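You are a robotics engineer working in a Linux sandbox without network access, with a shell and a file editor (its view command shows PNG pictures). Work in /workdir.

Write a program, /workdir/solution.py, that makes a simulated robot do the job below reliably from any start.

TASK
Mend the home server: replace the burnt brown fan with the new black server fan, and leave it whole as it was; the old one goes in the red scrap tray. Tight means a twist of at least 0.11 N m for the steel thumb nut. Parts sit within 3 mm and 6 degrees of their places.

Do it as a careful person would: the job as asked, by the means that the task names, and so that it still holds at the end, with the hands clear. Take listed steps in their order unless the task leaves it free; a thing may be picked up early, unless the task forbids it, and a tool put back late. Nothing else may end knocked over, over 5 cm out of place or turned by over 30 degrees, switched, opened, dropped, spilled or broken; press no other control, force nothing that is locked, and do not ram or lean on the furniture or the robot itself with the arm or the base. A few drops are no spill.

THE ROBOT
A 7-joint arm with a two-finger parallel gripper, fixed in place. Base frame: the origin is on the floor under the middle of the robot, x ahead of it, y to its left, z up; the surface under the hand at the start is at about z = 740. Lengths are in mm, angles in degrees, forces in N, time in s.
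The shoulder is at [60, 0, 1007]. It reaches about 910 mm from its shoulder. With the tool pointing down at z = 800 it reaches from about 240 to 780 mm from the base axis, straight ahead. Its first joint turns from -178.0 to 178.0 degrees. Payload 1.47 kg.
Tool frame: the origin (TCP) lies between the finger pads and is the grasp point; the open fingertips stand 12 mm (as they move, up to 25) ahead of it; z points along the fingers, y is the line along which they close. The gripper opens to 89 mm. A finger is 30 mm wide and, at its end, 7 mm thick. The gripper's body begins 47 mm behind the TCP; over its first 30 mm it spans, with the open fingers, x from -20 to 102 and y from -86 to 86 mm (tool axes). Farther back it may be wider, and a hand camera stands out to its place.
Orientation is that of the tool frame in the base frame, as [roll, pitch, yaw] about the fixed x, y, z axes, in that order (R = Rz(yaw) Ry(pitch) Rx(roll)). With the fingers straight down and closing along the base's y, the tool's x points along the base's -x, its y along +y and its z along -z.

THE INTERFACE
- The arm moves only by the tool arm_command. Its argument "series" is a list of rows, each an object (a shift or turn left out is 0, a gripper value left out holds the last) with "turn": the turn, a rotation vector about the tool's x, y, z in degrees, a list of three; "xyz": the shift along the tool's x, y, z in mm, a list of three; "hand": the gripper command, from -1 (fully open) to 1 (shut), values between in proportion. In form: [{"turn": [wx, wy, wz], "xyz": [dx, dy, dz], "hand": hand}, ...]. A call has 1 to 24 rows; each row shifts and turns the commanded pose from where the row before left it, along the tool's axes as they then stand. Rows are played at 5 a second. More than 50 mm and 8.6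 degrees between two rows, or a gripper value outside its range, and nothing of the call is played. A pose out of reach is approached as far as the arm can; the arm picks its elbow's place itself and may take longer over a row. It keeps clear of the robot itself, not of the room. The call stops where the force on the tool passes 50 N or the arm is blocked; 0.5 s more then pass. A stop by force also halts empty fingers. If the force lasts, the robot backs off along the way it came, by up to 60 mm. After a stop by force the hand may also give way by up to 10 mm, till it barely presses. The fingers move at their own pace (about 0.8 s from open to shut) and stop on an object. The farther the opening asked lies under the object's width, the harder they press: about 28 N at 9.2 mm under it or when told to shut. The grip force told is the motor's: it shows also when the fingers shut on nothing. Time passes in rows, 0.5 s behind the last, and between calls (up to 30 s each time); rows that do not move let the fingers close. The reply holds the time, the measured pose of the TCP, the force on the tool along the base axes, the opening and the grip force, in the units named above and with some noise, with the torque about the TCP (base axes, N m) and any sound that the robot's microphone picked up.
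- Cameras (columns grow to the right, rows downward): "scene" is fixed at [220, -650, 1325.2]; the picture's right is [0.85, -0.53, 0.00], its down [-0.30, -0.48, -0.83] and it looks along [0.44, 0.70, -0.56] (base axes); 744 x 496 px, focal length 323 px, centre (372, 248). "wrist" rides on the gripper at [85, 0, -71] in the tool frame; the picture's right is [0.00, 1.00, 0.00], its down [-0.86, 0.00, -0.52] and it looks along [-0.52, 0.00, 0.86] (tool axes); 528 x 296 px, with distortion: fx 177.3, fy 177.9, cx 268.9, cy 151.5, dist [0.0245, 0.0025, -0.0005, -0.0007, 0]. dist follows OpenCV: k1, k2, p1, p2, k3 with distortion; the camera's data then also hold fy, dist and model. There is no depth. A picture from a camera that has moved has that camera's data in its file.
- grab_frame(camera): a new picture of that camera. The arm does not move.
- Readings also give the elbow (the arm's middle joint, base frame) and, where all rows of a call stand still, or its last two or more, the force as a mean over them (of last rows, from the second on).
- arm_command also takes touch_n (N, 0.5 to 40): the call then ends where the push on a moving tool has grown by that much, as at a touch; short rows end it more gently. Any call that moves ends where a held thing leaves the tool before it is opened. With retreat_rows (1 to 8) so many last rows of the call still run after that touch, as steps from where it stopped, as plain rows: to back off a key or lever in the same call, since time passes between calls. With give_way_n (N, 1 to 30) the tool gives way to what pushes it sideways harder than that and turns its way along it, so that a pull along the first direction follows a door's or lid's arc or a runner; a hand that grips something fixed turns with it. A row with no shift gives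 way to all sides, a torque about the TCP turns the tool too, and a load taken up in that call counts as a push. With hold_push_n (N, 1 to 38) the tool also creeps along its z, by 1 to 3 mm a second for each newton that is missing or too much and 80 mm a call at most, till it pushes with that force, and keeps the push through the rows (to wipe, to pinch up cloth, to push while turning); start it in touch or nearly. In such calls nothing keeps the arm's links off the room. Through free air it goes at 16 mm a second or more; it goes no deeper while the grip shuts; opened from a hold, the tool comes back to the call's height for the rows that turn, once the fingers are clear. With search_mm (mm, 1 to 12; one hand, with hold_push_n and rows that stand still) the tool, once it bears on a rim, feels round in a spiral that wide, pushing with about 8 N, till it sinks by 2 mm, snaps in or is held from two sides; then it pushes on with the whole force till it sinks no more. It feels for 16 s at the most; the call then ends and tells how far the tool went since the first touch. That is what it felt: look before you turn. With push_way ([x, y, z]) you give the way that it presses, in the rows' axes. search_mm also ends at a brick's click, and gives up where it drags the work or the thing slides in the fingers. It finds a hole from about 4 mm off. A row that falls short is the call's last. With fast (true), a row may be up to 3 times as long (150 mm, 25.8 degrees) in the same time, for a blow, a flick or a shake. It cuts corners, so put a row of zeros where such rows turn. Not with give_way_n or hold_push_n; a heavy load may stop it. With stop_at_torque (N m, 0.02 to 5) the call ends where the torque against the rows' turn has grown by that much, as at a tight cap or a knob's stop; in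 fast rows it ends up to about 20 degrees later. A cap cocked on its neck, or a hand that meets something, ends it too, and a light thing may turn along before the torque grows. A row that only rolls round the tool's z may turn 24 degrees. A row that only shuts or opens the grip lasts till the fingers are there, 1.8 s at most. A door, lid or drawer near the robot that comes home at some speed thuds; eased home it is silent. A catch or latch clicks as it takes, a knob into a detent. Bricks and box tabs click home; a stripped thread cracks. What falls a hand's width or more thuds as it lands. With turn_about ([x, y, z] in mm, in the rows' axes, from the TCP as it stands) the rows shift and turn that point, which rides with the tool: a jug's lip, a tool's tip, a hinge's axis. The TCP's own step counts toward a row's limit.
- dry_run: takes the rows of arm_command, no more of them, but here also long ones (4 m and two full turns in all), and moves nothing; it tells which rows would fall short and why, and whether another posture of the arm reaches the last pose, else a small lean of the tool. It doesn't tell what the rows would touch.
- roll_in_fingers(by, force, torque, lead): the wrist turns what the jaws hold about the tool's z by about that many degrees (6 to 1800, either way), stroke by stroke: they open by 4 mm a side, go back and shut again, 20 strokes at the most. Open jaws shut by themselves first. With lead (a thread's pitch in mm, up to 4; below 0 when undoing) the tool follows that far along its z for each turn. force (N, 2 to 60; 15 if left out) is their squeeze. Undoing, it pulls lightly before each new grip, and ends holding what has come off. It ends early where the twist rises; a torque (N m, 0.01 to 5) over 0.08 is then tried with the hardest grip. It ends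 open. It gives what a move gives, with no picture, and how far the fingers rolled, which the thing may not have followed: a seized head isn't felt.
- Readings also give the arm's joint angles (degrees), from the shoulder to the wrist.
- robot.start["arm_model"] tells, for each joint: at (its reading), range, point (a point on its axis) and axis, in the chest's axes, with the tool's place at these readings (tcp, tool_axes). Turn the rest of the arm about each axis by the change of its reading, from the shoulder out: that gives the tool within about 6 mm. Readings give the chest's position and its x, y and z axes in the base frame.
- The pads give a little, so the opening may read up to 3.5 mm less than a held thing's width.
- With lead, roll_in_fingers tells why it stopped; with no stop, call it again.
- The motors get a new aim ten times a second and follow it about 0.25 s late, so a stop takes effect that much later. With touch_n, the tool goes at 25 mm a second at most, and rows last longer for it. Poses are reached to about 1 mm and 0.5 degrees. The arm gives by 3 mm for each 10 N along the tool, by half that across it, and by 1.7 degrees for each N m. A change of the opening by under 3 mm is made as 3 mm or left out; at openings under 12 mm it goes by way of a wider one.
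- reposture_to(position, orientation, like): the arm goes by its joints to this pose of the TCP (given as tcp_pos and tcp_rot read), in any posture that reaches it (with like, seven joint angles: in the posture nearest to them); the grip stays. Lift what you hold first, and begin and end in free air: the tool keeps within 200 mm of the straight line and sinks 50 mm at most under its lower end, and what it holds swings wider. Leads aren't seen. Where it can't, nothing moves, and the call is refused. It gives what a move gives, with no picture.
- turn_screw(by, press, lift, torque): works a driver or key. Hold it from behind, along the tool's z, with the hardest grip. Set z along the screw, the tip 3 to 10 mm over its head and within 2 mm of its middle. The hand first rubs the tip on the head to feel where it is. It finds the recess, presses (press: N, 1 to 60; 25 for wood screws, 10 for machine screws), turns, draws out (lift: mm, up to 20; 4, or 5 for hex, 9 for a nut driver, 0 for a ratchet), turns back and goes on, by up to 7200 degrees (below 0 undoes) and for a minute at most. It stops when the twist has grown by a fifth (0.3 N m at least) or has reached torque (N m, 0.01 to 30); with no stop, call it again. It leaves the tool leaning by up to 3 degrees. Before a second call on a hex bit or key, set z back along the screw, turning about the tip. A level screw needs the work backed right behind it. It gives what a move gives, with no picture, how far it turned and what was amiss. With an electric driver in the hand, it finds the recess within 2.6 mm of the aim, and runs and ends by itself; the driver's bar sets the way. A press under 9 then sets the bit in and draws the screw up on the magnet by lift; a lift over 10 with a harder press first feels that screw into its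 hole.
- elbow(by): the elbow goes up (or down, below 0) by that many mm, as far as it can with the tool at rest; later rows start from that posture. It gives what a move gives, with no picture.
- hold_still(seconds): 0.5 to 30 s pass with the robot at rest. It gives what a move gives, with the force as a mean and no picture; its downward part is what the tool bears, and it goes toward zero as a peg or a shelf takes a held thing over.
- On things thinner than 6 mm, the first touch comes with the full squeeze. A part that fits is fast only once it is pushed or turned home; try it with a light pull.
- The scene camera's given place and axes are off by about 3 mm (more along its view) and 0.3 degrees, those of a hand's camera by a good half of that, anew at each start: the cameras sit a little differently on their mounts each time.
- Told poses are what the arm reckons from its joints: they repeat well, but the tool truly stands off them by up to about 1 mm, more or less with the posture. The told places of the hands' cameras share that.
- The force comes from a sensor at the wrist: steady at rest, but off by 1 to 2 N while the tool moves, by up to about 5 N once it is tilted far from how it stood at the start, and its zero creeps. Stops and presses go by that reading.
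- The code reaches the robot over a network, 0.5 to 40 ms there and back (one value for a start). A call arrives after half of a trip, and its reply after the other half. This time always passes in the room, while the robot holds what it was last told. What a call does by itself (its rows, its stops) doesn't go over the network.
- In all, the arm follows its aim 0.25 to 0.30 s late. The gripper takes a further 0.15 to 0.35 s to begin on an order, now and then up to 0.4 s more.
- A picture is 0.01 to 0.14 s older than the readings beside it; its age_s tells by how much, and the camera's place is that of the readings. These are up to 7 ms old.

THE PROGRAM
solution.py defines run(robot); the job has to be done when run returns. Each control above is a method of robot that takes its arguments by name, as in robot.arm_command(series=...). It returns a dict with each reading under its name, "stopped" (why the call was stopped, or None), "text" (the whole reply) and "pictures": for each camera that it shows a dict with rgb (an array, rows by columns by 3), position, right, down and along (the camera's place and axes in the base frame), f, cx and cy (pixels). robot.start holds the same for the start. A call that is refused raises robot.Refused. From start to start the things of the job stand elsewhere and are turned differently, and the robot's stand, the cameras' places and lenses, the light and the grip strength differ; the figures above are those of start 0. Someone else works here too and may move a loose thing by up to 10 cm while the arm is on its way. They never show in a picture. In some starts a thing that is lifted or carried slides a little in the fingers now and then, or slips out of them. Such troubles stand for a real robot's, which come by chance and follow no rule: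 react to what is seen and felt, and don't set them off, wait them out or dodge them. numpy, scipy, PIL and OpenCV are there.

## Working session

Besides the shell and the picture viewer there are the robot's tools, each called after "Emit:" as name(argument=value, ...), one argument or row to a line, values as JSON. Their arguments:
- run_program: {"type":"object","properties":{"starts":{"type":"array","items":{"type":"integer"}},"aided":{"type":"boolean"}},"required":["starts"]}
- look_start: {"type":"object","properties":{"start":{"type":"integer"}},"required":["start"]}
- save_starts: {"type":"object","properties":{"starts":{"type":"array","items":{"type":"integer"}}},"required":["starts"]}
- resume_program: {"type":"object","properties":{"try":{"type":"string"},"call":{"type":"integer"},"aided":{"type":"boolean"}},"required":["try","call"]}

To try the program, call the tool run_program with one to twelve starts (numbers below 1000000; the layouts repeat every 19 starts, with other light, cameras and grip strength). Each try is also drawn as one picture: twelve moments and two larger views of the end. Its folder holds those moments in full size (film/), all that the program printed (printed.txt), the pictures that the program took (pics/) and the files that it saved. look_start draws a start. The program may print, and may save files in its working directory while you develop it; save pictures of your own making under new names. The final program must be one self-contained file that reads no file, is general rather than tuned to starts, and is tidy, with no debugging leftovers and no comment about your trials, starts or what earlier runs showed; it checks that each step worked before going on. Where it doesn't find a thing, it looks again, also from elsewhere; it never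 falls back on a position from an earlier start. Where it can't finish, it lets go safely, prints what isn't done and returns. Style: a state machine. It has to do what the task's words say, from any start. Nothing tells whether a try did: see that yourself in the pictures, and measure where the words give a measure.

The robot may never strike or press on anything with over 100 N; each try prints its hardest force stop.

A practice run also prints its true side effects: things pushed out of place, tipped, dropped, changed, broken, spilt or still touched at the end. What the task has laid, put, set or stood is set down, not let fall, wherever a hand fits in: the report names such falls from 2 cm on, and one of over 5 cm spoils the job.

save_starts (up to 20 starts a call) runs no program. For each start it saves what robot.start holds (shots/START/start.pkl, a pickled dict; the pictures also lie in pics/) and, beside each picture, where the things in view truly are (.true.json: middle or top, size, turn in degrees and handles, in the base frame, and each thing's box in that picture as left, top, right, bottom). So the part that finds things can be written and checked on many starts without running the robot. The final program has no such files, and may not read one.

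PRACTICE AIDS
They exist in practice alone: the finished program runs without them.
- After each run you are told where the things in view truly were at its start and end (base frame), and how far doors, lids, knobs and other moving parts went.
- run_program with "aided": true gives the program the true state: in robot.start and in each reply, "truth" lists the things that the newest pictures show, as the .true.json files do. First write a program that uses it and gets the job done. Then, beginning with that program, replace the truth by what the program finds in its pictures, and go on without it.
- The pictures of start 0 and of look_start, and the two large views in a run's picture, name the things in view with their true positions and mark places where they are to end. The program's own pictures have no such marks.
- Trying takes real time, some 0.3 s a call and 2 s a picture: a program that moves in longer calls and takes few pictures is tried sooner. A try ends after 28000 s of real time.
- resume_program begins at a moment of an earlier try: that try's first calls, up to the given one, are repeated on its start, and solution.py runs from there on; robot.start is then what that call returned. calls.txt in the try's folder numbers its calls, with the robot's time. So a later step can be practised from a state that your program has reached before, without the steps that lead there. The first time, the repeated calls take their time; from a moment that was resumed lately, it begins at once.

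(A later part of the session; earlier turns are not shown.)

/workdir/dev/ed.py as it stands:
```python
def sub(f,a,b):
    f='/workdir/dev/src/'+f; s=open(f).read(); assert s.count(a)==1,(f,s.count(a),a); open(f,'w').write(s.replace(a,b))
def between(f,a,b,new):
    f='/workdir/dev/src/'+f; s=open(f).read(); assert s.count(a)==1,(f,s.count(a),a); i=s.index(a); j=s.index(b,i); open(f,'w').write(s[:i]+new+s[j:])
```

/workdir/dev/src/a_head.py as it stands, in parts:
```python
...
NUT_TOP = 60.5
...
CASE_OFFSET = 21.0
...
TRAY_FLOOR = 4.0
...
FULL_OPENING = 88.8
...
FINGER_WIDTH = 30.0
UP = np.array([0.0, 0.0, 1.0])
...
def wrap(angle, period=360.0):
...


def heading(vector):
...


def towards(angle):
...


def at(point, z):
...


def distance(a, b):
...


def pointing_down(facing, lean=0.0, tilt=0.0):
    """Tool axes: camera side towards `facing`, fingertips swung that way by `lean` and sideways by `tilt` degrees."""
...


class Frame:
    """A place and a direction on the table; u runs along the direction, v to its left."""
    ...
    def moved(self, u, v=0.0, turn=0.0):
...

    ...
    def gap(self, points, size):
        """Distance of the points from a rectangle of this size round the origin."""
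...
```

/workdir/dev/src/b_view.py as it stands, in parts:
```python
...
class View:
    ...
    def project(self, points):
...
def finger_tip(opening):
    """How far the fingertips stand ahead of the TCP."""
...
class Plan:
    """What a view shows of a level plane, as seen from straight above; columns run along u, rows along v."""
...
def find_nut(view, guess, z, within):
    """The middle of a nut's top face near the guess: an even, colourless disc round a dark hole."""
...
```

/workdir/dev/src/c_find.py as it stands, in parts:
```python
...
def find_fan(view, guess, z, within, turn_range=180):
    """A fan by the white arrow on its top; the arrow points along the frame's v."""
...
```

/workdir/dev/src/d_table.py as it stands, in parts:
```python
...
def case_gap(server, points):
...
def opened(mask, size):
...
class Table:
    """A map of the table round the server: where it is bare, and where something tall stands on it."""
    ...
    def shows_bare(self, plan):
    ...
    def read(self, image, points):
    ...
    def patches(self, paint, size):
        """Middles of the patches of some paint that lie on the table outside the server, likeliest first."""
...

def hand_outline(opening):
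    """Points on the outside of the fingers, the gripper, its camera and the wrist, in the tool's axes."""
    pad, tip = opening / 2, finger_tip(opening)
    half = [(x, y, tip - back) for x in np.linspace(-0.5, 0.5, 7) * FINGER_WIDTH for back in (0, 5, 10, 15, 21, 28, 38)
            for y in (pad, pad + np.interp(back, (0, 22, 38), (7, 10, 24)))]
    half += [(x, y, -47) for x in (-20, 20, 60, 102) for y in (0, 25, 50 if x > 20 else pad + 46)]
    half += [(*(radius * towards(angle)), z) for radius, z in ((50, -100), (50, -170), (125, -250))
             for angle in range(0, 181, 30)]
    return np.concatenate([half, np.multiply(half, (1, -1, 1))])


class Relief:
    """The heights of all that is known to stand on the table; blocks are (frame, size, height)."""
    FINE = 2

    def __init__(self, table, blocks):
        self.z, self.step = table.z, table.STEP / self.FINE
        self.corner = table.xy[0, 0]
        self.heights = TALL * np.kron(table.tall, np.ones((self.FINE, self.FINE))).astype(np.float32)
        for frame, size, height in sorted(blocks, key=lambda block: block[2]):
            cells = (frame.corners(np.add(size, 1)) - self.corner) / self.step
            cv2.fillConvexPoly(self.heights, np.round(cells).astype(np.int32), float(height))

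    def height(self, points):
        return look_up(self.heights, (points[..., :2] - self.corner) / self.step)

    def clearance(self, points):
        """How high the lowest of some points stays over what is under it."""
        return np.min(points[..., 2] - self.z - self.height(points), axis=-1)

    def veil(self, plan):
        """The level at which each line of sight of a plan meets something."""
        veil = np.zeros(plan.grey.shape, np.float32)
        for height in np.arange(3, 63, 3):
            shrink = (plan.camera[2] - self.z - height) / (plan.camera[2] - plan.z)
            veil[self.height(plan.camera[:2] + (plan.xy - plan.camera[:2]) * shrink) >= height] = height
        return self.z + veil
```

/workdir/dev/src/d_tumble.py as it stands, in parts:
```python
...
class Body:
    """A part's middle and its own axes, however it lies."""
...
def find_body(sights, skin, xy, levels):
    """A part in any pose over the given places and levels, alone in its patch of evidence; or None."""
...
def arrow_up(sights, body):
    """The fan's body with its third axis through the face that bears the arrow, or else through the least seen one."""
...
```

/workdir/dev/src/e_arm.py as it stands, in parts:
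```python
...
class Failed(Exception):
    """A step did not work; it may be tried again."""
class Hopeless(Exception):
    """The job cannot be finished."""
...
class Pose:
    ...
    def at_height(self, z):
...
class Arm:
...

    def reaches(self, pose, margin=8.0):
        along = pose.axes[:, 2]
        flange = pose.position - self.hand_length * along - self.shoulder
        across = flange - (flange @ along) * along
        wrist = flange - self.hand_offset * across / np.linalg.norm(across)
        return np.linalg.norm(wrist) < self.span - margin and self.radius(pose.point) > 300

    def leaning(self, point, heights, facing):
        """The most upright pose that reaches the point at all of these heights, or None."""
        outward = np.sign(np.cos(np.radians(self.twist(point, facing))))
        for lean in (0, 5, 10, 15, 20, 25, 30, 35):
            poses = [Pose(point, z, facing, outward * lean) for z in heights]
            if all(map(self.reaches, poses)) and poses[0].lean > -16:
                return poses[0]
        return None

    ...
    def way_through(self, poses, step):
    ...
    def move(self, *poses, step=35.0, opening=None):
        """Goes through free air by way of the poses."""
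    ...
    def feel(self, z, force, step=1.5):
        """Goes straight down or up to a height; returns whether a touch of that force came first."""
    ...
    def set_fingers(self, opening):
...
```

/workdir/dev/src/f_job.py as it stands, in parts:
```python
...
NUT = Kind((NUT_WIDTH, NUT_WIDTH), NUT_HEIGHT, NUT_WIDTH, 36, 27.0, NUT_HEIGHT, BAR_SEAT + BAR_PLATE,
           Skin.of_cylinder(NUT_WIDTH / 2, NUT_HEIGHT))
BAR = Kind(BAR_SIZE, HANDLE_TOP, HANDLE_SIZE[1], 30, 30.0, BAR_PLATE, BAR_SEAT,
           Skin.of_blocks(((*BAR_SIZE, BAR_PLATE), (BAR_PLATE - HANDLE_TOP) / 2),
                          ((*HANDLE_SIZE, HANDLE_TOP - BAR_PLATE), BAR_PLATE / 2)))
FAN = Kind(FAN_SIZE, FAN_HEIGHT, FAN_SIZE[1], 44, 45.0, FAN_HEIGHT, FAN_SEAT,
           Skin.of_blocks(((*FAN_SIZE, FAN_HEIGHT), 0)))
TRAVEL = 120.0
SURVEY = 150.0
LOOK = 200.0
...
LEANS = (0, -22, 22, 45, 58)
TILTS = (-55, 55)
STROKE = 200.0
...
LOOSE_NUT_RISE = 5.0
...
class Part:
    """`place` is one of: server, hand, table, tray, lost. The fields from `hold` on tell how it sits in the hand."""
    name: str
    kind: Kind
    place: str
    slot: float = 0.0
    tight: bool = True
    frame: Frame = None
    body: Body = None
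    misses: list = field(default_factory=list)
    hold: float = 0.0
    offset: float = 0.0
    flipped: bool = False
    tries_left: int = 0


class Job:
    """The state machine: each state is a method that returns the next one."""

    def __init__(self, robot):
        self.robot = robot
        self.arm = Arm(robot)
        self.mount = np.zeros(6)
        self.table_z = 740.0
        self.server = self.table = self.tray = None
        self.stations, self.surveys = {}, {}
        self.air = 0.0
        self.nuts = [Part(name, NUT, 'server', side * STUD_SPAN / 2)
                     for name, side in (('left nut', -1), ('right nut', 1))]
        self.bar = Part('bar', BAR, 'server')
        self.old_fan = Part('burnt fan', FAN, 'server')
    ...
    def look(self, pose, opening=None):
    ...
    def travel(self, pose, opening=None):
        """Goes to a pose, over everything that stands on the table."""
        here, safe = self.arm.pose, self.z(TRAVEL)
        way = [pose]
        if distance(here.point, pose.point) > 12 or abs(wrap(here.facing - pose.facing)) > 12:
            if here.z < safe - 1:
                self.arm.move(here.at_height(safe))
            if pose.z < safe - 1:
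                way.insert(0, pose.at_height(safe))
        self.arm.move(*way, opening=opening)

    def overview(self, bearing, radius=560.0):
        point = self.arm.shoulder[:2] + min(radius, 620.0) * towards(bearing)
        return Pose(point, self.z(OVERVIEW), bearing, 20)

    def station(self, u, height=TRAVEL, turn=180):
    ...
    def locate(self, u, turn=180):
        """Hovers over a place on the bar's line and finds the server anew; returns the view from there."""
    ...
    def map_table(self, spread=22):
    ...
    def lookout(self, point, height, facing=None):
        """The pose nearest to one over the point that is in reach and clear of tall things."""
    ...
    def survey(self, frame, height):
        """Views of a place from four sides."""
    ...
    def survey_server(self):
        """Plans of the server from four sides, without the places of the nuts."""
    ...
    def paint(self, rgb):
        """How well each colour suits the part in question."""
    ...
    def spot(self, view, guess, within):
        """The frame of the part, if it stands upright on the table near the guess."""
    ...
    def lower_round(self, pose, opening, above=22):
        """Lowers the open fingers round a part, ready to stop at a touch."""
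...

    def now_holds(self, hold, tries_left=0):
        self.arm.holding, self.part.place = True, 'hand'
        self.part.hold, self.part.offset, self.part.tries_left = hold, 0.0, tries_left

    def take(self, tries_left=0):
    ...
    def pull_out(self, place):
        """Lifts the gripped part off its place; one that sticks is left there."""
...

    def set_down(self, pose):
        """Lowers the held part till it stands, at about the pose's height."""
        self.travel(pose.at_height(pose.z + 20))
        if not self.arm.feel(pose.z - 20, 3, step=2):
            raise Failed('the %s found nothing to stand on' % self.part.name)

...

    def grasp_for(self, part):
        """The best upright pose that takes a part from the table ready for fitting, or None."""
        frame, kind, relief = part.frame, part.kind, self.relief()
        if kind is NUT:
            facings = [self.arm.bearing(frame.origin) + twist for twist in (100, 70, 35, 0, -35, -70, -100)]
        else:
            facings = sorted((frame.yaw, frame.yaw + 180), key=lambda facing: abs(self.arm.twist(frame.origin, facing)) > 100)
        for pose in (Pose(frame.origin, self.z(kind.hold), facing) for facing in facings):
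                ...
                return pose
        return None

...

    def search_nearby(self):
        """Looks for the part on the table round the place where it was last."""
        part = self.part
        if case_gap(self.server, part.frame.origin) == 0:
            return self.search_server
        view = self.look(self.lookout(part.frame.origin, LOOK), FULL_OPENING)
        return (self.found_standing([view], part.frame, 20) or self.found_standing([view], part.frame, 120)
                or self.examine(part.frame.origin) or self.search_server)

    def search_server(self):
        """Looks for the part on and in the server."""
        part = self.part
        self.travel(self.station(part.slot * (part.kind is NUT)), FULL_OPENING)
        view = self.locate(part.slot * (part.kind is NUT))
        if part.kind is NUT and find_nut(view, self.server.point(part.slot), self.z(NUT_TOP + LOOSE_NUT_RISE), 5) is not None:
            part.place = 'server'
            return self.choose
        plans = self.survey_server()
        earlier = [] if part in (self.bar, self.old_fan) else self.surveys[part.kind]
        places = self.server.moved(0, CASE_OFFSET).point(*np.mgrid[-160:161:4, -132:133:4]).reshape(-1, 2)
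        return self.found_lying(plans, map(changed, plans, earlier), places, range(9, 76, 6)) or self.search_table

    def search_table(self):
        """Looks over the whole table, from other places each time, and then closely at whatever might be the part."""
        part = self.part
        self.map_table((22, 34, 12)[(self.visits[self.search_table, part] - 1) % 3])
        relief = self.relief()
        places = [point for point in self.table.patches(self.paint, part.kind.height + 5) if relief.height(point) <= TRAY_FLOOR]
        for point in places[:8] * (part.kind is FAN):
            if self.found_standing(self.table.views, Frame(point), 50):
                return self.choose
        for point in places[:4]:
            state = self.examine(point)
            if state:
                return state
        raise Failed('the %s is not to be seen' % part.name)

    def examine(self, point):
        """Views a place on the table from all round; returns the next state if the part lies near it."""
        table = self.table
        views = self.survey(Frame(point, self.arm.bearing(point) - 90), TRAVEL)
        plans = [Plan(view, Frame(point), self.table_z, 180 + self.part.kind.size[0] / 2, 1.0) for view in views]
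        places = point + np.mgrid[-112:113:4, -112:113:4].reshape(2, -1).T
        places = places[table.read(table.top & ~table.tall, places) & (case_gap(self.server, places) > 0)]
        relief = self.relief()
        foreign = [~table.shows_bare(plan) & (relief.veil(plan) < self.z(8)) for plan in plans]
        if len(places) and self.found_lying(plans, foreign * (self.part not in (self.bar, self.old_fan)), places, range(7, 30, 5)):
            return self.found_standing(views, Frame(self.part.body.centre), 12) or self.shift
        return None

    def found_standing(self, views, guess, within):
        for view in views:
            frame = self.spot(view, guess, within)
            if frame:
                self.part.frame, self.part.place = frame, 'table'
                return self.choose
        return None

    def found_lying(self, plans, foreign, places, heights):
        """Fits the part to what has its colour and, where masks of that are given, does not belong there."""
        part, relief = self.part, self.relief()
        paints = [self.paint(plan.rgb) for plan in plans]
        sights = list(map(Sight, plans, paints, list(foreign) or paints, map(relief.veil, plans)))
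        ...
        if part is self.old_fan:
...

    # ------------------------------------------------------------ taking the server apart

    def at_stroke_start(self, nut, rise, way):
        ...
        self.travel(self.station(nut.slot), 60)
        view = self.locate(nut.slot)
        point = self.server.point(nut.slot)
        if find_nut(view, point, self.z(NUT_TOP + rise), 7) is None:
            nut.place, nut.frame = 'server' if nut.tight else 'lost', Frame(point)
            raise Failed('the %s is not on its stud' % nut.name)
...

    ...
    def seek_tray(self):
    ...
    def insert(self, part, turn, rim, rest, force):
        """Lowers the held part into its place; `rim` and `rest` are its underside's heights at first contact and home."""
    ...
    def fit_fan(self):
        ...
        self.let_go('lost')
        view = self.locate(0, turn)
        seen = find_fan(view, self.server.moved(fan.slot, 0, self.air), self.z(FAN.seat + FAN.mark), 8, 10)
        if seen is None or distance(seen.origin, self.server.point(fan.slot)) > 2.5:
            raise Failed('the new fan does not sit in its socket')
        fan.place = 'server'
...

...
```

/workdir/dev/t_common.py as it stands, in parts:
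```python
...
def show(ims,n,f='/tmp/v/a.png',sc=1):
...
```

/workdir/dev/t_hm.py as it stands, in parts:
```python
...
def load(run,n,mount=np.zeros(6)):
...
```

```bash
cd /workdir/dev && cp -r src src_v2 && cat > /tmp/e1.py <<'EOF'
import sys; sys.path.insert(0,'/workdir/dev')
from ed import *
between('d_table.py','def hand_outline(opening):','class Relief:','''def hand_outline(opening):
    """Points on the outside of the fingers, the gripper, its camera and the wrist, in the tool's axes."""
    pad, tip = opening / 2, finger_tip(opening)
    half = [(x, y, tip - back) for x in np.linspace(-0.5, 0.5, 7) * FINGER_WIDTH
            for back in (0, 5, 10, 15, 21, 28, 38, 46, 54, 62)
            for y in (pad, pad + np.interp(back, (0, 22, 38, 62), (7, 10, 24, 44)))]
    half += [(x, y, -47) for x in range(-20, 103, 10) for y in np.linspace(0, 50 if x > 20 else pad + 46, 7)]
    half += [(*(towards(angle) * (45, 66)), z) for z in range(-67, -180, -11) for angle in range(0, 181, 12)]
    half += [(*(125 * towards(angle)), -250) for angle in range(0, 181, 30)]
    return np.concatenate([half, np.multiply(half, (1, -1, 1))])


''')
between('e_arm.py','    def reaches(self, pose, margin=8.0):','    def leaning(','''    def in_reach(self, position, axes, margin):
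        along = axes[:, 2]
        flange = position - self.hand_length * along - self.shoulder
        across = flange - (flange @ along) * along
        wrist = flange - self.hand_offset * across / np.linalg.norm(across)
        return np.linalg.norm(wrist) < self.span - margin

    def reaches(self, pose):
        return self.in_reach(pose.position, pose.axes, 8) and self.radius(pose.point) > 300

    def reaches_all_along(self, poses):
        return all(self.in_reach(position, axes, 0) for position, axes in self.way_through(poses, 35))

''')
sub('f_job.py','''                way.insert(0, pose.at_height(safe))
        self.arm.move(*way, opening=opening)
''','''                way.insert(0, pose.at_height(safe))
            if not self.arm.reaches_all_along(way):
                inner = self.arm.shoulder[:2] + 580 * towards(self.arm.bearing(here.point + pose.point))
                way.insert(0, replace(pose, point=inner, z=max(here.z, way[0].z)))
        self.arm.move(*way, step=25 if self.arm.holding else 35, opening=opening)
''')
sub('f_job.py','self.arm.bearing(here.point + pose.point)','self.arm.bearing((here.point + pose.point) / 2)')
sub('f_job.py','TILTS = (-55, 55)','TILTS = (-40, 40)')
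sub('f_job.py','''    offset: float = 0.0
    flipped: bool = False
    tries_left: int = 0
''','''    offset: float = 0.0
    skew: float = 0.0
    flipped: bool = False
    tries_left: int = 0


@dataclass
class Grip:
    """A way to take a part as it lies; `axes` are the part's in the tool's, once the pads have squared it."""
    cost: float
    pose: Pose
    width: float
    opening: float
    axes: np.ndarray

    @property
    def skew(self):
        return heading(self.axes[:, 0] * (1, -1, 1))
''')
sub('f_job.py','''    def now_holds(self, hold, tries_left=0):
        self.arm.holding, self.part.place = True, 'hand'
        self.part.hold, self.part.offset, self.part.tries_left = hold, 0.0, tries_left
''','''    def now_holds(self, hold, tries_left=0, skew=0.0):
        part = self.part
        self.arm.holding, part.place = True, 'hand'
        part.hold, part.offset, part.skew, part.tries_left = hold, 0.0, skew, tries_left
''')
between('f_job.py','    def set_down(self, pose):','    def grasp_for(self, part):','''    def set_down(self, pose, above=20):
        """Lowers the held part till it stands, at about the pose's height."""
        self.travel(pose.at_height(pose.z + above))
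        if not self.arm.feel(pose.z - 20, 3, step=2):
            raise Failed('the %s found nothing to stand on' % self.part.name)

    def let_go(self, place):
        part, pose = self.part, self.arm.pose
        if pose.tilt:
            self.arm.move(pose.at_height(pose.z + 6))
        self.arm.set_fingers(self.arm.opening + 16)
        part.place, part.frame = place, Frame(pose.point, pose.facing).moved(part.offset, 0, 180 * part.flipped)
        if pose.tilt:
            self.arm.move(Pose(pose.point - 25 * pose.axes[:2, 2], pose.z + 25, pose.facing))
        self.arm.move(self.arm.pose.at_height(max(pose.z + 30, self.z(TRAVEL))))

    def parking(self, near, width, skew, roomy=False):
        """The pose over bare table nearest to a given one, with room for the part and the hand; or None."""
        table, relief = self.table, self.relief()
        room, headroom = table.room(table.bare & (relief.height(table.xy) == 0)), table.room(~table.tall)
        points = table.xy[::3, ::3].reshape(-1, 2)
        points = points[table.read(room, points) > 25]
        radius = np.linalg.norm(points - self.arm.shoulder[:2], axis=1)
        bearing = np.degrees(np.arctan2(*(points - self.arm.shoulder[:2]).T[::-1]))
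        length = np.linspace(-0.5, 0.5, 9)[:, None] * self.part.kind.size[0]
        turns, costs = range(-90, 91, 15), []
        for turn in turns:
            ends = points[:, None] + length * towards(near.facing + turn + skew)
            clearance = np.minimum(table.read(room, ends).min(axis=1), table.read(room, points) - 10)
            twist = np.abs(wrap(near.facing + turn - bearing))
            cost = (np.linalg.norm(points - near.point, axis=1) + abs(turn) + 8 * np.maximum(twist - 110, 0)
                    + 12 * np.maximum(42 + 20 * roomy - clearance, 0) + 3 * roomy * np.maximum(radius - 560, 0)
                    + 5 * np.maximum(140 - table.read(headroom, points), 0))
            costs.append(np.where((clearance > 15) & (radius > 380) & (radius < 700), cost, np.inf))
        hand = hand_outline(width + 20)
        low = self.z(2 - (hand @ near.axes[2]).min())
        for choice in np.argsort(costs, axis=None)[:3000]:
            turn, index = divmod(choice, len(points))
            pose = replace(near, point=points[index], z=low, facing=near.facing + turns[turn])
            if np.isinf(costs[turn][index]):
                break
            if (self.arm.reaches(pose) and self.arm.reaches(pose.at_height(self.z(SURVEY)))
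                    and relief.clearance(pose.position + hand @ pose.axes.T) > 0):
                return pose
        return None

    def clear_parking(self):
        """Hovers over a parking place and makes sure that it is still bare; returns its pose."""
        part, near = self.part, replace(self.arm.pose, lean=0, tilt=0)
        for _ in range(4):
            pose = self.parking(near, self.arm.opening, part.skew)
            if pose is None:
                raise Hopeless('There is no room on the table for the %s.' % part.name)
            view = self.look(pose.at_height(max(self.z(TRAVEL), self.arm.pose.z)))
            half = (max(part.kind.size[0] / 2 + 10, 28), 30)
            plan = Plan(view, Frame(pose.point, pose.facing + part.skew), self.table_z, half, 2.0)
            taken = opened(plan.seen & ~self.table.shows_bare(plan), 5) > 0
            if not taken.any():
                break
            self.table.bare &= Frame(plan.xy[taken].mean(axis=0)).gap(self.table.xy, (0, 0)) > 45
        return pose

    def park(self):
        """Stands the held part on the table."""
        self.set_down(self.clear_parking().at_height(self.z(self.part.hold)))
        self.let_go('table')
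        return self.choose

''')
between('f_job.py','    def search_nearby(self):','    def search_table(self):','''    def search_nearby(self):
        """Looks for the part on the table round the place where it was last."""
        part = self.part
        if case_gap(self.server, part.frame.origin) == 0:
            return self.search_server
        if part.kind is not BAR:
            view = self.look(self.lookout(part.frame.origin, LOOK), FULL_OPENING)
            if self.found_standing([view], part.frame, 20) or self.found_standing([view], part.frame, 120):
                return self.choose
        return self.examine(part.frame.origin) or self.search_server

    def search_server(self):
        """Looks for the part in its own place, and then all over the server."""
        part = self.part
        u = part.slot if part.kind is NUT else 0
        self.travel(self.station(u), FULL_OPENING)
        if self.in_place(self.locate(u), LOOSE_NUT_RISE):
            part.place = 'server'
            return self.choose
        plans = self.survey_server()
        foreign = list(map(changed, plans, self.surveys[part.kind])) if part in (*self.nuts, self.new_fan) else None
        places = self.server.moved(0, CASE_OFFSET).point(*np.mgrid[-160:161:4, -132:133:4]).reshape(-1, 2)
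        return self.shift if self.found_lying(plans, foreign, places, range(9, 76, 6)) else self.search_table

    def in_place(self, view, rise=0.0):
        """Whether the view shows a nut on its stud, risen by so much, or a fan the right way round in its socket."""
        part = self.part
        place, z = self.server.moved(part.slot, 0, self.air), self.z(part.kind.seat + part.kind.mark)
        if part.kind is NUT:
            return find_nut(view, place.origin, z + rise, 7) is not None
        seen = find_fan(view, place, z, 8, 10) if part.kind is FAN else None
        return seen is not None and distance(seen.origin, place.origin) < 2.5

''')
between('f_job.py','    def search_table(self):','    # ------------------------------------------------------------ taking the server apart','''    def search_table(self):
        """Looks over the whole table, from other places each time, and then closely at whatever might be the part."""
        part = self.part
        self.map_table((22, 34, 12)[(self.visits[self.search_table, part] - 1) % 3])
        relief = self.relief()
        places = self.table.patches(self.paint, part.kind.height + 5)
        places = [point for point in places if relief.height(point) <= TRAY_FLOOR]
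        if part.kind is FAN and any(self.found_standing(self.table.views, Frame(point), 50) for point in places[:8]):
            return self.choose
        for point in places[:4]:
            state = self.examine(point)
            if state:
                return state
        raise Failed('the %s is not to be seen within reach' % part.name)

    def examine(self, point):
        """Views a place on the table from all round; returns the next state if the part lies near it."""
        part, table, relief = self.part, self.table, self.relief()
        places = point + np.mgrid[-112:113:4, -112:113:4].reshape(2, -1).T
        open_table = table.top & (table.room(~table.tall) > 35)
        places = places[table.read(open_table, places) & (case_gap(self.server, places) > 0)]
        if len(places) == 0:
            return None
        views = self.survey(Frame(point, self.arm.bearing(point) - 90), TRAVEL)
        plans = [Plan(view, Frame(point), self.table_z, 180 + part.kind.size[0] / 2, 1.0) for view in views]
        foreign = None
        if part in (*self.nuts, self.new_fan):
            foreign = [~table.shows_bare(plan) & (relief.veil(plan) < self.z(8)) for plan in plans]
        if not self.found_lying(plans, foreign, places, range(7, 30, 5)):
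            return None
        upright = part.kind is not BAR or self.slant(part.body.axes) < 40
        return self.choose if upright and self.found_standing(views, part.frame, 12) else self.shift

    def found_standing(self, views, guess, within):
        for view in views:
            frame = self.spot(view, guess, within)
            if frame:
                self.part.frame, self.part.place = frame, 'table'
                return True
        return False

    def found_lying(self, plans, foreign, places, heights):
        """Fits the part to what has its colour and, where masks of that are given, does not belong there."""
        part, relief = self.part, self.relief()
        paints = [self.paint(plan.rgb) for plan in plans]
        sights = list(map(Sight, plans, paints, foreign or paints, map(relief.veil, plans)))
        body = find_body(sights, part.kind.skin, places, [self.z(height) for height in heights])
        if body is None or not any(self.grips(body)):
            return False
        part.body = arrow_up(sights, body) if part is self.new_fan else body
        part.frame = Frame(body.centre)
        return True

    def grips(self, body):
        """The ways in which the hand can take the part as it lies."""
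        part, relief, bearing = self.part, self.relief(), self.arm.bearing(body.centre)
        points, normals = body.points(part.kind.skin), part.kind.skin.normals @ body.axes.T
        aside, depth, margin = np.reshape(np.meshgrid(range(-20, 21, 2), (19, 11), (1, 3)), (3, -1))
        for twist in range(-140, 141, 10):
            facing = bearing + twist
            closing = at(towards(facing + 90), 0)
            across = (points - body.centre) @ closing
            between, beyond = np.abs(across) < 33, (np.abs(across) >= 33) & (np.abs(across) < 55)
            square, width = normals @ closing * between, np.ptp(across[between])
            if min(square.max(), -square.min()) < 0.7:
                continue
            middle = body.centre + closing * (across[between].min() + width / 2)
            faces = [side * square > square.max() - 0.03 for side in (-1, 1)]
            squared = Rotation.align_vectors(closing, normals[square.argmax()])[0].as_matrix() @ body.axes
            for lean, slack in product(LEANS, (16, 8)):
                axes, tip = pointing_down(facing, lean), finger_tip(width)
                lowest = axes @ (-np.sign(lean) * FINGER_WIDTH / 2, 0, tip)
                tcps = middle - lowest + np.outer(aside, at(towards(facing), 0)) - np.outer(depth, UP)
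                hand = np.vstack([hand_outline(width + slack), hand_outline(width)]) @ axes.T
                tcps[:, 2] += np.maximum(margin - relief.clearance(tcps[:, None] + hand), 0)
                x, _, z = np.moveaxis((points - tcps[:, None]) @ axes, -1, 0)
                on_pad = np.minimum(tip - z, FINGER_WIDTH / 2 - np.abs(x))
                cover = np.minimum(*(on_pad[:, face].max(axis=1) for face in faces))
                cost = (np.degrees(np.arccos(min(square.max(), 1))) + 0.2 * width + 0.05 * abs(twist) + 0.15 * abs(lean)
                        - 1.5 * slack - 5 * margin - 4 * np.minimum(cover, 10) - on_pad[:, between].mean(axis=1) / 2
                        + 0.2 * np.abs(aside))
                blocked = np.any(z < -18 - np.abs(x) / 4, axis=1) | np.any(on_pad[:, beyond] > -3, axis=1)
                cost[blocked | (cover < 2.5)] = np.inf
                best = tcps[cost.argmin()]
                pose = Pose(best[:2], best[2], facing, lean)
                if np.isfinite(cost.min()) and self.arm.reaches(pose) and self.arm.reaches(pose.at_height(self.z(TRAVEL))):
                    tried = sum(distance(miss.point, pose.point) < 20 and miss.lean == lean
                                and abs(wrap(miss.facing - facing, 180)) < 15 for miss in part.misses)
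                    yield Grip(cost.min() + 40 * tried, pose, width, width + slack, axes.T @ squared)

    def slant(self, axes):
        """How far from upright the part is with its axes like these."""
        rises = np.clip(axes[2], -1, 1)
        if self.part.kind is NUT:
            return np.degrees(np.arccos(abs(rises[2])))
        if self.part.kind is BAR:
            return np.degrees(np.arccos(rises[2]) + 3 * np.arcsin(abs(rises[0])))
        return np.degrees(np.arccos(rises[2])) if self.part is self.new_fan else 0.0

    def plan_shift(self):
        """The grip, and the pose over open table, that together leave the part nearest to upright."""
        body, plans = self.part.body, []
        grips = list(self.grips(body))
        if not grips:
            raise Failed('the hand cannot get at the %s' % self.part.name)
        near = Pose(body.centre[:2], 0, self.arm.bearing(body.centre))
        slants = [replace(near, lean=lean) for lean in LEANS]
        if self.part.kind is BAR and self.slant(body.axes) > 135:
            slants += [replace(near, tilt=tilt) for tilt in TILTS]
        for pose in slants:
            costs = [grip.cost + self.slant(pose.axes @ grip.axes) ** 2 / 50 + 0.15 * abs(pose.lean) for grip in grips]
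            plans.append((min(costs), grips[np.argmin(costs)], pose))
        for _, grip, pose in sorted(plans, key=lambda plan: plan[0]):
            goal = self.parking(pose, grip.width, grip.skew, roomy=True)
            if goal:
                return grip, goal
        raise Hopeless('There is no room on the table for the %s.' % self.part.name)

    def shift(self):
        """Takes the part as it lies and lays it on open table, turned as far towards upright as the wrist allows."""
        part = self.part
        part.place = 'lost'
        grip, goal = self.plan_shift()
        part.misses.append(grip.pose)
        self.lower_round(grip.pose, grip.opening, above=part.kind.height + 10)
        self.arm.set_fingers(0)
        if not 9 < self.arm.opening < grip.opening - 4:
            raise Failed('the fingers did not close on the %s' % part.name)
        held = (part.body.points(part.kind.skin) - grip.pose.position) @ grip.pose.axes
        held = np.vstack([held, hand_outline(self.arm.opening)])
        upright, taken, laid = (-(held @ axes[2]).min() for axes in (pointing_down(0), grip.pose.axes, goal.axes))
        self.now_holds(upright, skew=grip.skew)
        self.pull_out('lost')
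        part.misses.clear()
        carry = self.z(max(TRAVEL, 80 + max(upright, taken, laid)))
        self.arm.move(grip.pose.at_height(carry), step=20)
        if part is self.old_fan:
            return self.scrap_fan
        self.travel(goal.at_height(carry))
        self.set_down(goal.at_height(self.z(laid)), above=40)
        self.let_go('lost')
        return self.choose

''')
sub('f_job.py','''        view = self.locate(nut.slot)
        point = self.server.point(nut.slot)
        if find_nut(view, point, self.z(NUT_TOP + rise), 7) is None:
''','''        view = self.locate(nut.slot)
        point = self.server.point(nut.slot)
        if not self.in_place(view, rise):
''')
sub('f_job.py','''        view = self.locate(0, turn)
        seen = find_fan(view, self.server.moved(fan.slot, 0, self.air), self.z(FAN.seat + FAN.mark), 8, 10)
        if seen is None or distance(seen.origin, self.server.point(fan.slot)) > 2.5:
''','''        if not self.in_place(self.locate(0, turn)):
''')
EOF
python /tmp/e1.py && cat > t_plan.py <<'EOF'
from t_hm import *
import time
class R:
    Refused=KeyError
    start=pickle.load(open('/workdir/shots/13/start.pkl','rb'))
j=Job(R()); j.table_z=739.9; j.server=Frame((559.9,138.6),-41.07); j.mount=np.array([-0.08,-0.04,-0.02,-0.08,-0.51,0.99])
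vs=[load('010_start32',n,j.mount) for n in (247,249,252)]
t=time.time(); j.table=Table(vs,j.server,j.table_z); j.tray=j.seek_tray()
for p in j.parts: p.place='lost'
def P(p): return 'P(%.1f,%.1f,%.1f,f%.0f,l%.0f,t%.0f)'%(*p.point,p.z-j.table_z,p.facing,p.lean,p.tilt)
def plan(part,centre,axes):
    j.part=part; part.body=Body(np.array(centre,float),axes); t=time.time()
    try:
        g,goal=j.plan_shift(); print(part.name,np.round(centre),'slant %.0f'%j.slant(axes),P(g.pose),'w%.0f/%.0f cost %.0f skew %.0f'%(g.width,g.opening,g.cost,g.skew),'->',P(goal),'slant %.0f'%j.slant(goal.axes@g.axes),'%.1fs'%(time.time()-t))
    except Failed as e: print(part.name,e)
E_=lambda *a:Rotation.from_euler('ZYX',a,degrees=True).as_matrix()
S=lambda u,v,h:at(j.server.point(u,v),739.9+h)
if __name__=='__main__':
    plan(j.new_fan,(608,57,773),E_(-131,0,77))
    plan(j.new_fan,S(200,0,14),E_(10,0,90))
    plan(j.new_fan,S(200,0,20),E_(10,90,0))
    plan(j.new_fan,S(200,0,20),E_(10,180,0))
    plan(j.nuts[0],S(170,-30,10),E_(10,90,0))
    plan(j.nuts[0],S(50,-32,10),E_(10,0,0))
    plan(j.nuts[0],S(50,-32,14),E_(10,90,0))
    plan(j.nuts[0],S(50,32,10),E_(10,0,0))
    plan(j.nuts[0],S(115,0,10),E_(10,0,0))
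    plan(j.nuts[0],S(-45,90,12),E_(10,0,0))
    for yaw in (40,5,-40,95,140,220): plan(j.bar,S(230,0,7),E_(yaw,0,94))
    plan(j.bar,S(220,0,8.5),E_(40,0,180))
    plan(j.bar,S(220,0,8.5),E_(40,0,0))
    plan(j.bar,S(0,-30,40),E_(-31,10,30))
    plan(j.bar,S(0,-30,38),E_(-31,0,90))
EOF
python t_plan.py
```

```text
new fan [608  57 773] slant 77 P(617.4,44.0,53.8,f126,l0,t0) w48/64 cost -42 skew 90 -> P(328.9,312.6,24.6,f6,l58,t0) slant 19 2.7s
new fan [711.   7. 754.] slant 90 P(709.8,12.1,30.8,f-79,l-22,t0) w40/56 cost -62 skew 90 -> P(679.9,-29.4,25.8,f1,l58,t0) slant 10 2.7s
new fan [711.   7. 760.] slant 90 P(710.7,7.2,28.0,f11,l0,t0) w28/44 cost -72 skew 36 -> P(679.9,-20.4,26.9,f16,l58,t0) slant 32 2.7s
new fan [711.   7. 760.] slant 180 P(701.6,5.5,29.0,f11,l58,t0) w28/44 cost -62 skew -180 -> P(670.9,-20.4,28.9,f31,l-22,t0) slant 100 2.7s
left nut [668.   4. 750.] slant 90 P(668.4,4.3,28.0,f10,l0,t0) w20/36 cost -65 skew 47 -> P(670.9,-20.4,27.4,f0,l58,t0) slant 32 2.7s
left nut [577.  82. 750.] slant 0 P(567.9,71.6,35.8,f49,l58,t0) w20/36 cost -20 skew -62 -> P(328.9,312.6,27.4,f9,l58,t0) slant 0 2.6s
left nut the hand cannot get at the left nut
left nut [619. 130. 750.] slant 0 P(621.0,133.1,33.0,f53,l0,t0) w20/36 cost -59 skew -45 -> P(328.9,312.6,25.9,f13,l0,t0) slant 0 2.6s
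left nut [647.  63. 750.] slant 0 P(641.6,66.4,33.0,f-34,l0,t0) w20/36 cost -59 skew 45 -> P(328.9,312.6,25.9,f6,l0,t0) slant 0 2.6s
left nut the hand cannot get at the left nut
bar [733. -13. 747.] slant 94 P(742.1,-23.4,23.9,f-51,l0,t0) w60/76 cost -47 skew 90 -> P(679.9,-74.4,22.5,f-1,l58,t0) slant 36 2.8s
bar [733. -13. 747.] slant 94 P(733.4,-12.3,22.5,f-41,l0,t0) w65/81 cost -15 skew 90 -> P(679.9,-74.4,21.7,f-1,l58,t0) slant 36 2.7s
bar [733. -13. 747.] slant 94 P(722.9,-24.4,26.8,f49,l58,t0) w60/76 cost -27 skew -90 -> P(580.9,-65.4,21.3,f44,l-22,t0) slant 14 2.7s
bar [733. -13. 747.] slant 94 P(733.1,-12.4,22.5,f49,l0,t0) w65/81 cost -15 skew 90 -> P(679.9,-74.4,21.7,f-1,l58,t0) slant 36 2.7s
bar [733. -13. 747.] slant 94 P(742.5,-1.9,23.9,f49,l0,t0) w60/76 cost -47 skew 90 -> P(679.9,-74.4,22.5,f-1,l58,t0) slant 36 2.7s
bar [733. -13. 747.] slant 94 P(724.5,-1.6,23.9,f129,l0,t0) w60/76 cost -43 skew 90 -> P(679.9,-74.4,22.5,f-1,l58,t0) slant 36 2.7s
bar [726.  -6. 748.] slant 180 P(725.8,-5.9,28.0,f39,l0,t0) w16/32 cost -60 skew -0 -> P(679.9,-56.4,36.6,f74,l0,t-40) slant 140 2.7s
bar [726.  -6. 748.] slant 0 P(725.8,-5.9,28.0,f39,l0,t0) w16/32 cost -60 skew -0 -> P(679.9,-56.4,26.3,f74,l0,t0) slant 0 2.8s
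bar [540. 116. 780.] slant 61 P(537.6,122.0,46.8,f-66,l-22,t0) w65/81 cost -15 skew 0 -> P(319.9,321.6,15.4,f-61,l0,t0) slant 10 2.6s
bar [540. 116. 778.] slant 90 P(537.6,128.2,47.9,f-76,l-22,t0) w64/80 cost -11 skew 90 -> P(301.9,348.6,21.9,f29,l58,t0) slant 10 2.8s
```

```bash
cd /workdir/dev && cat > /tmp/e2.py <<'EOF'
import sys; sys.path.insert(0,'/workdir/dev')
from ed import *
sub('f_job.py','''            if min(square.max(), -square.min()) < 0.7:
                continue
''','''            if square.max() < 0.7 or beyond.any() and abs(closing @ body.axes[:, 0]) < 0.97:
                continue
''')
EOF
python /tmp/e2.py && python t_plan.py | tail -10 && cat > /tmp/cov.py <<'EOF'
import sys; sys.path.insert(0,'/workdir/dev')
from t_plan import *
for p in (j.bar,j.new_fan,j.nuts[1]): p.place='server'
j.new_fan.slot=j.old_fan.slot=0
j.part=j.nuts[0]; rel=j.relief()
ring=np.array([r*towards(a) for r in (0,5,10) for a in range(0,360,30)])
for name,E,h in (('flat',E_(10,0,0),6.5),('side',E_(10,90,0),10)):
    print(name)
    for v in range(114,-80,-16):
        row=''
        for u in range(-118,119,14):
            p=j.server.point(u,v); hs=rel.height(p+ring); 
            if np.ptp(hs)>1: row+=' '; continue
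            row+='.' if any(j.grips(Body(at(p,j.table_z+hs.max()+h),E))) else 'X'
        print('%4d'%v,row)
EOF
time python /tmp/cov.py
```

```text
bar [733. -13. 747.] slant 94 P(742.1,-23.4,23.9,f-51,l0,t0) w60/76 cost -47 skew 90 -> P(679.9,-74.4,22.5,f-1,l58,t0) slant 36 1.1s
bar [733. -13. 747.] slant 94 P(732.9,-10.0,28.0,f9,l0,t0) w26/42 cost -51 skew -0 -> P(679.9,-56.4,25.3,f74,l0,t0) slant 90 0.9s
bar [733. -13. 747.] slant 94 P(722.9,-24.4,26.8,f49,l58,t0) w60/76 cost -27 skew -90 -> P(580.9,-65.4,21.3,f44,l-22,t0) slant 14 1.1s
bar [733. -13. 747.] slant 94 P(730.8,-12.9,28.0,f-81,l0,t0) w26/42 cost -47 skew -180 -> P(679.9,-56.4,25.3,f74,l0,t0) slant 90 0.9s
bar [733. -13. 747.] slant 94 P(742.5,-1.9,23.9,f49,l0,t0) w60/76 cost -47 skew 90 -> P(679.9,-74.4,22.5,f-1,l58,t0) slant 36 1.1s
bar [733. -13. 747.] slant 94 P(724.5,-1.6,23.9,f129,l0,t0) w60/76 cost -43 skew 90 -> P(679.9,-74.4,22.5,f-1,l58,t0) slant 36 1.1s
bar [726.  -6. 748.] slant 180 P(725.8,-5.9,28.0,f39,l0,t0) w16/32 cost -60 skew -0 -> P(679.9,-56.4,36.6,f74,l0,t-40) slant 140 1.1s
bar [726.  -6. 748.] slant 0 P(725.8,-5.9,28.0,f39,l0,t0) w16/32 cost -60 skew -0 -> P(679.9,-56.4,26.3,f74,l0,t0) slant 0 1.1s
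bar [540. 116. 780.] slant 61 P(532.6,98.8,52.2,f64,l58,t0) w64/80 cost -15 skew -90 -> P(301.9,348.6,20.2,f29,l22,t0) slant 6 0.8s
bar [540. 116. 778.] slant 90 P(541.5,118.6,48.0,f-26,l0,t0) w27/43 cost -54 skew -0 -> P(319.9,321.6,25.2,f-61,l0,t0) slant 90 0.8s
flat
 114 X           .X   
  98 X  .    ..  .. ..
  82 X  .    ..  .. ..
  66 .           .. ..
  50 X.   .........   
  34 .............XXXX
  18 .                
   2 X                
 -14 X                
 -30 X..X..X.XXXX...XX
 -46                  
 -62   ......  ...... 
 -78                  
side
 114 X           .X   
  98 .  .    ..  .. ..
  82 .  .    ..  .. ..
  66 .           .. ..
  50 ..   .........   
  34 ..............XXX
  18 X                
   2 .                
 -14 X                
 -30 X.X..XXX..XXXX..X
 -46                  
 -62   ......  ...... 
 -78                  
real	2m16.664s
user	2m13.917s
sys	0m0.114s
```

```bash
cd /workdir/dev && cat > /tmp/e3.py <<'EOF'
import sys; sys.path.insert(0,'/workdir/dev')
from ed import *
between('f_job.py','    def grips(self, body):','    def slant(self, axes):','''    def grips(self, body):
        """The ways in which the hand can take the part as it lies."""
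        relief, skin = self.relief(), self.part.kind.skin
        points, normals = body.points(skin), skin.normals @ body.axes.T
        level_axis = body.axes[:, np.argmin(np.abs(body.axes[2]) - (0.3, 0, 0))]
        for facing in heading(level_axis) + np.arange(0, 360, 10):
            closing, twist = at(towards(facing + 90), 0), abs(self.arm.twist(body.centre, facing))
            across = (points - body.centre) @ closing
            between = np.abs(across) < 33
            square, width = normals @ closing * between, np.ptp(across[between])
            if twist > 140 or square.max() < 0.7 or not between.all() and abs(closing @ body.axes[:, 0]) < 0.97:
                continue
            middle = body.centre + closing * (across[between].min() + width / 2)
            faces = [points[side * square > square.max() - 0.03] for side in (-1, 1)]
            beyond = points[~between & (np.abs(across) < 55)]
            squared = Rotation.align_vectors(closing, normals[square.argmax()])[0].as_matrix() @ body.axes
            for lean, slack in product(LEANS, (16, 8)):
                pose, cost = place_pads(Pose(middle[:2], middle[2], facing, lean), width, slack,
                                        points[between], faces, beyond, relief)
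                if np.isfinite(cost) and self.arm.reaches(pose) and self.arm.reaches(pose.at_height(self.z(TRAVEL))):
                    tried = sum(distance(miss.point, pose.point) < 20 and miss.lean == lean
                                and abs(wrap(miss.facing - facing, 180)) < 15 for miss in self.part.misses)
                    cost += np.degrees(np.arccos(min(square.max(), 1))) + 0.2 * width - 1.5 * slack
                    cost += 0.05 * twist + 0.15 * abs(lean) + 40 * tried
                    yield Grip(cost, pose, width, width + slack, pose.axes.T @ squared)

''')
sub('f_job.py','''class Job:
''','''def place_pads(middle, width, slack, points, faces, beyond, relief):
    """The pose, turned like `middle`, that sets the pads best on two faces of a part, and its cost.

    `points` are those of the part between the pads, and `beyond` those that the fingers have to miss."""
    aside, depth, margin = np.reshape(np.meshgrid(range(-20, 21, 2), (19, 11), (1, 3)), (3, -1))
    axes, tip = middle.axes, finger_tip(width)
    lowest = axes @ (-np.sign(middle.lean) * FINGER_WIDTH / 2, 0, tip)
    tcps = middle.position - lowest + np.outer(aside, at(towards(middle.facing), 0)) - np.outer(depth, UP)
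    hand = np.vstack([hand_outline(width + slack), hand_outline(width)]) @ axes.T
    tcps[:, 2] += np.maximum(margin - relief.clearance(tcps[:, None] + hand), 0)

    def on_pad(some):
        x, _, z = np.moveaxis((some - tcps[:, None]) @ axes, -1, 0)
        return np.minimum(tip - z, FINGER_WIDTH / 2 - np.abs(x))

    x, _, z = np.moveaxis((points - tcps[:, None]) @ axes, -1, 0)
    cover = np.minimum(*(on_pad(face).max(axis=1) for face in faces))
    cost = 0.2 * np.abs(aside) - 5 * margin - 4 * np.minimum(cover, 10) - on_pad(points).mean(axis=1) / 2
    cost[(cover < 2.5) | np.any(z < -18 - np.abs(x) / 4, axis=1) | np.any(on_pad(beyond) > -3, axis=1)] = np.inf
    best = tcps[cost.argmin()]
    return replace(middle, point=best[:2], z=best[2]), cost.min()


class Job:
''')
EOF
python /tmp/e3.py && python t_plan.py; python names.py
```

```text
new fan [608  57 773] slant 77 P(619.3,43.0,54.3,f129,l0,t0) w46/62 cost -44 skew 90 -> P(328.9,312.6,24.8,f6,l58,t0) slant 19 2.8s
new fan [711.   7. 754.] slant 90 P(709.8,12.1,30.8,f280,l-22,t0) w40/56 cost -62 skew 90 -> P(679.9,-29.4,25.8,f16,l58,t0) slant 10 2.8s
new fan [711.   7. 760.] slant 90 P(710.7,7.2,28.0,f370,l0,t0) w28/44 cost -73 skew 36 -> P(679.9,-20.4,26.9,f16,l58,t0) slant 32 3.0s
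new fan [711.   7. 760.] slant 180 P(703.5,5.9,29.0,f10,l58,t0) w28/44 cost -63 skew -180 -> P(670.9,-20.4,28.9,f31,l-22,t0) slant 100 3.0s
left nut [668.   4. 750.] slant 90 P(668.4,4.3,28.0,f370,l0,t0) w20/36 cost -65 skew 47 -> P(670.9,-20.4,27.4,f0,l58,t0) slant 32 2.9s
left nut [577.  82. 750.] slant 0 P(568.1,71.5,35.8,f50,l58,t0) w20/36 cost -21 skew -62 -> P(328.9,312.6,27.4,f9,l58,t0) slant 0 2.9s
left nut the hand cannot get at the left nut
left nut [619. 130. 750.] slant 0 P(621.6,135.1,33.0,f60,l0,t0) w20/36 cost -55 skew -45 -> P(328.9,312.6,25.9,f13,l0,t0) slant 0 2.7s
left nut [647.  63. 750.] slant 0 P(642.7,67.6,33.0,f310,l0,t0) w20/36 cost -59 skew 60 -> P(328.9,312.6,25.9,f6,l0,t0) slant 0 2.8s
left nut [585. 236. 752.] slant 0 P(579.7,240.6,40.4,f320,l45,t0) w20/36 cost -19 skew 55 -> P(328.9,312.6,29.5,f24,l45,t0) slant 0 2.8s
bar [733. -13. 747.] slant 94 P(742.3,-23.2,24.0,f310,l0,t0) w60/76 cost -50 skew 90 -> P(679.9,-74.4,22.6,f-1,l58,t0) slant 36 1.0s
bar [733. -13. 747.] slant 94 P(734.5,-26.5,24.0,f275,l0,t0) w60/76 cost -49 skew 90 -> P(679.9,-74.4,22.6,f-1,l58,t0) slant 36 0.9s
bar [733. -13. 747.] slant 94 P(723.1,-24.7,26.8,f50,l58,t0) w60/76 cost -30 skew -90 -> P(580.9,-65.4,21.3,f44,l-22,t0) slant 14 1.0s
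bar [733. -13. 747.] slant 94 P(747.2,-11.3,24.0,f365,l0,t0) w60/76 cost -52 skew 90 -> P(679.9,-74.4,22.6,f-1,l58,t0) slant 36 1.0s
bar [733. -13. 747.] slant 94 P(742.3,-1.8,24.0,f410,l0,t0) w60/76 cost -50 skew 90 -> P(679.9,-74.4,22.6,f-1,l58,t0) slant 36 1.1s
bar [733. -13. 747.] slant 94 P(724.3,-1.8,24.0,f130,l0,t0) w60/76 cost -46 skew 90 -> P(679.9,-74.4,22.6,f-1,l58,t0) slant 36 1.1s
bar [726.  -6. 748.] slant 180 P(725.8,-5.9,28.0,f40,l0,t0) w14/30 cost -61 skew -0 -> P(679.9,-56.4,36.2,f74,l0,t-40) slant 140 1.0s
bar [726.  -6. 748.] slant 0 P(725.8,-5.9,28.0,f40,l0,t0) w14/30 cost -61 skew -0 -> P(679.9,-56.4,26.5,f74,l0,t0) slant 0 1.1s
bar [540. 116. 780.] slant 61 P(541.5,119.4,46.4,f-21,l0,t0) w46/62 cost -23 skew -0 -> P(319.9,321.6,21.2,f-61,l0,t0) slant 29 0.8s
bar [540. 116. 778.] slant 90 P(531.0,100.7,50.8,f59,l58,t0) w60/76 cost -39 skew -90 -> P(301.9,357.6,21.3,f29,l-22,t0) slant 10 1.1s
unused: []
self attrs missing: set()
long lines: 10
```

```bash
cd /workdir && grep -h -o "thumb nut \[[^]]*\] y[-0-9.]* t[0-9.]*" runs/*/log.txt | awk '{print $NF}' | sort | uniq -c | sort -k1 -n -r | head; grep -h "thumb nut \[[^]]*\] y[-0-9.]* t[1-9][0-9]" runs/*/log.txt | cut -c1-160 | head; python - <<'EOF'
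import json,glob
f=sorted(glob.glob('/workdir/shots/13/**/*.true.json',recursive=True))[0]
d=json.load(open(f)); 
for t in (d if isinstance(d,list) else d.get('things',d)):
    if 'nut' in str(t)[:60]: print(t)
EOF
```

```text
    377 t0
     25 t1
      9 t180
      1 t90
323 PIC steel thumb nut [427, 386, 794] y-47.0 t0 ; steel thumb nut [654, 229, 749] y142.0 t90
353 PIC steel thumb nut [421, 334, 747] y125.0 t180 ; steel thumb nut [671, 95, 746] y-18.0 t0
356 PIC steel thumb nut [517, 327, 839] y-40.0 t180
363 PIC steel thumb nut [516, 327, 799] y-38.0 t180 ; steel thumb nut [671, 95, 746] y-18.0 t0
418 PIC blue fan bar [569, 254, 793] y127.0 t0 ; steel thumb nut [516, 327, 794] y-92.0 t180
435 PIC steel thumb nut [516, 327, 794] y-92.0 t180 ; steel thumb nut [623, 182, 799] y0.0 t0
444 PIC steel thumb nut [671, -99, 746] y178.0 t180
453 PIC steel thumb nut [671, -99, 747] y177.0 t180
457 PIC steel thumb nut [629, 79, 840] y-135.0 t180
466 PIC open home server [573, 153, 770] y-41.0 t0 ; black server fan [559, 138, 765] y-41.0 t0 ; black server fan [598, 103, 765] y-41.0 t0 ; steel thumb nut [
{'name': 'steel thumb nut', 'centre': [493.0, 197.0, 794.0], 'size': [20.0, 20.0, 13.0], 'yaw': -41.0, 'tilt': 0, 'foot_top_z': [788.0, 801.0], 'box': [260, 300, 269, 309]}
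{'name': 'steel thumb nut', 'centre': [628.0, 79.0, 794.0], 'size': [20.0, 20.0, 13.0], 'yaw': -41.0, 'tilt': 0, 'foot_top_z': [788.0, 801.0], 'box': [226, 261, 235, 269]}
```

```bash
cd /workdir && grep -l "thumb nut \[[^]]*\] y[-0-9.]* t180" runs/*/log.txt; grep "thumb nut \[[^]]*\] y[-0-9.]* t180" runs/*/log.txt | cut -c1-60; cd dev; cat > /tmp/n.py <<'EOF'
import sys; sys.path.insert(0,'/workdir/dev')
from t_hm import *
run=sys.argv[1]; ims=[]
for n,p in eval(sys.argv[2]):
    V=load(run,n); c=V.project(np.array(p,float)); x,y=c.astype(int); im=np.pad(V.rgb,((40,40),(40,40),(0,0)))[y+10:y+70,x+10:x+70]; ims.append(cv2.resize(im,None,fx=5,fy=5,interpolation=cv2.INTER_CUBIC))
show(ims,4)
EOF
ls ../runs/010_start23/pics | tail -12 | tr '\n' ' '
```

```text
runs/011_start46/log.txt
runs/011_start51/log.txt
runs/011_start46/log.txt:353 PIC steel thumb nut [421, 334, 
runs/011_start46/log.txt:356 PIC steel thumb nut [517, 327, 
runs/011_start46/log.txt:363 PIC steel thumb nut [516, 327, 
runs/011_start46/log.txt:418 PIC blue fan bar [569, 254, 793
runs/011_start46/log.txt:435 PIC steel thumb nut [516, 327, 
runs/011_start51/log.txt:444 PIC steel thumb nut [671, -99, 
runs/011_start51/log.txt:453 PIC steel thumb nut [671, -99, 
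runs/011_start51/log.txt:457 PIC steel thumb nut [629, 79, 8
runs/011_start51/log.txt:466 PIC open home server [573, 153,
357_wrist.json 357_wrist.png 362_wrist.json 362_wrist.png 367_wrist.json 367_wrist.png 370_wrist.json 370_wrist.png 372_wrist.json 372_wrist.png 374_wrist.json 374_wrist.png 
```

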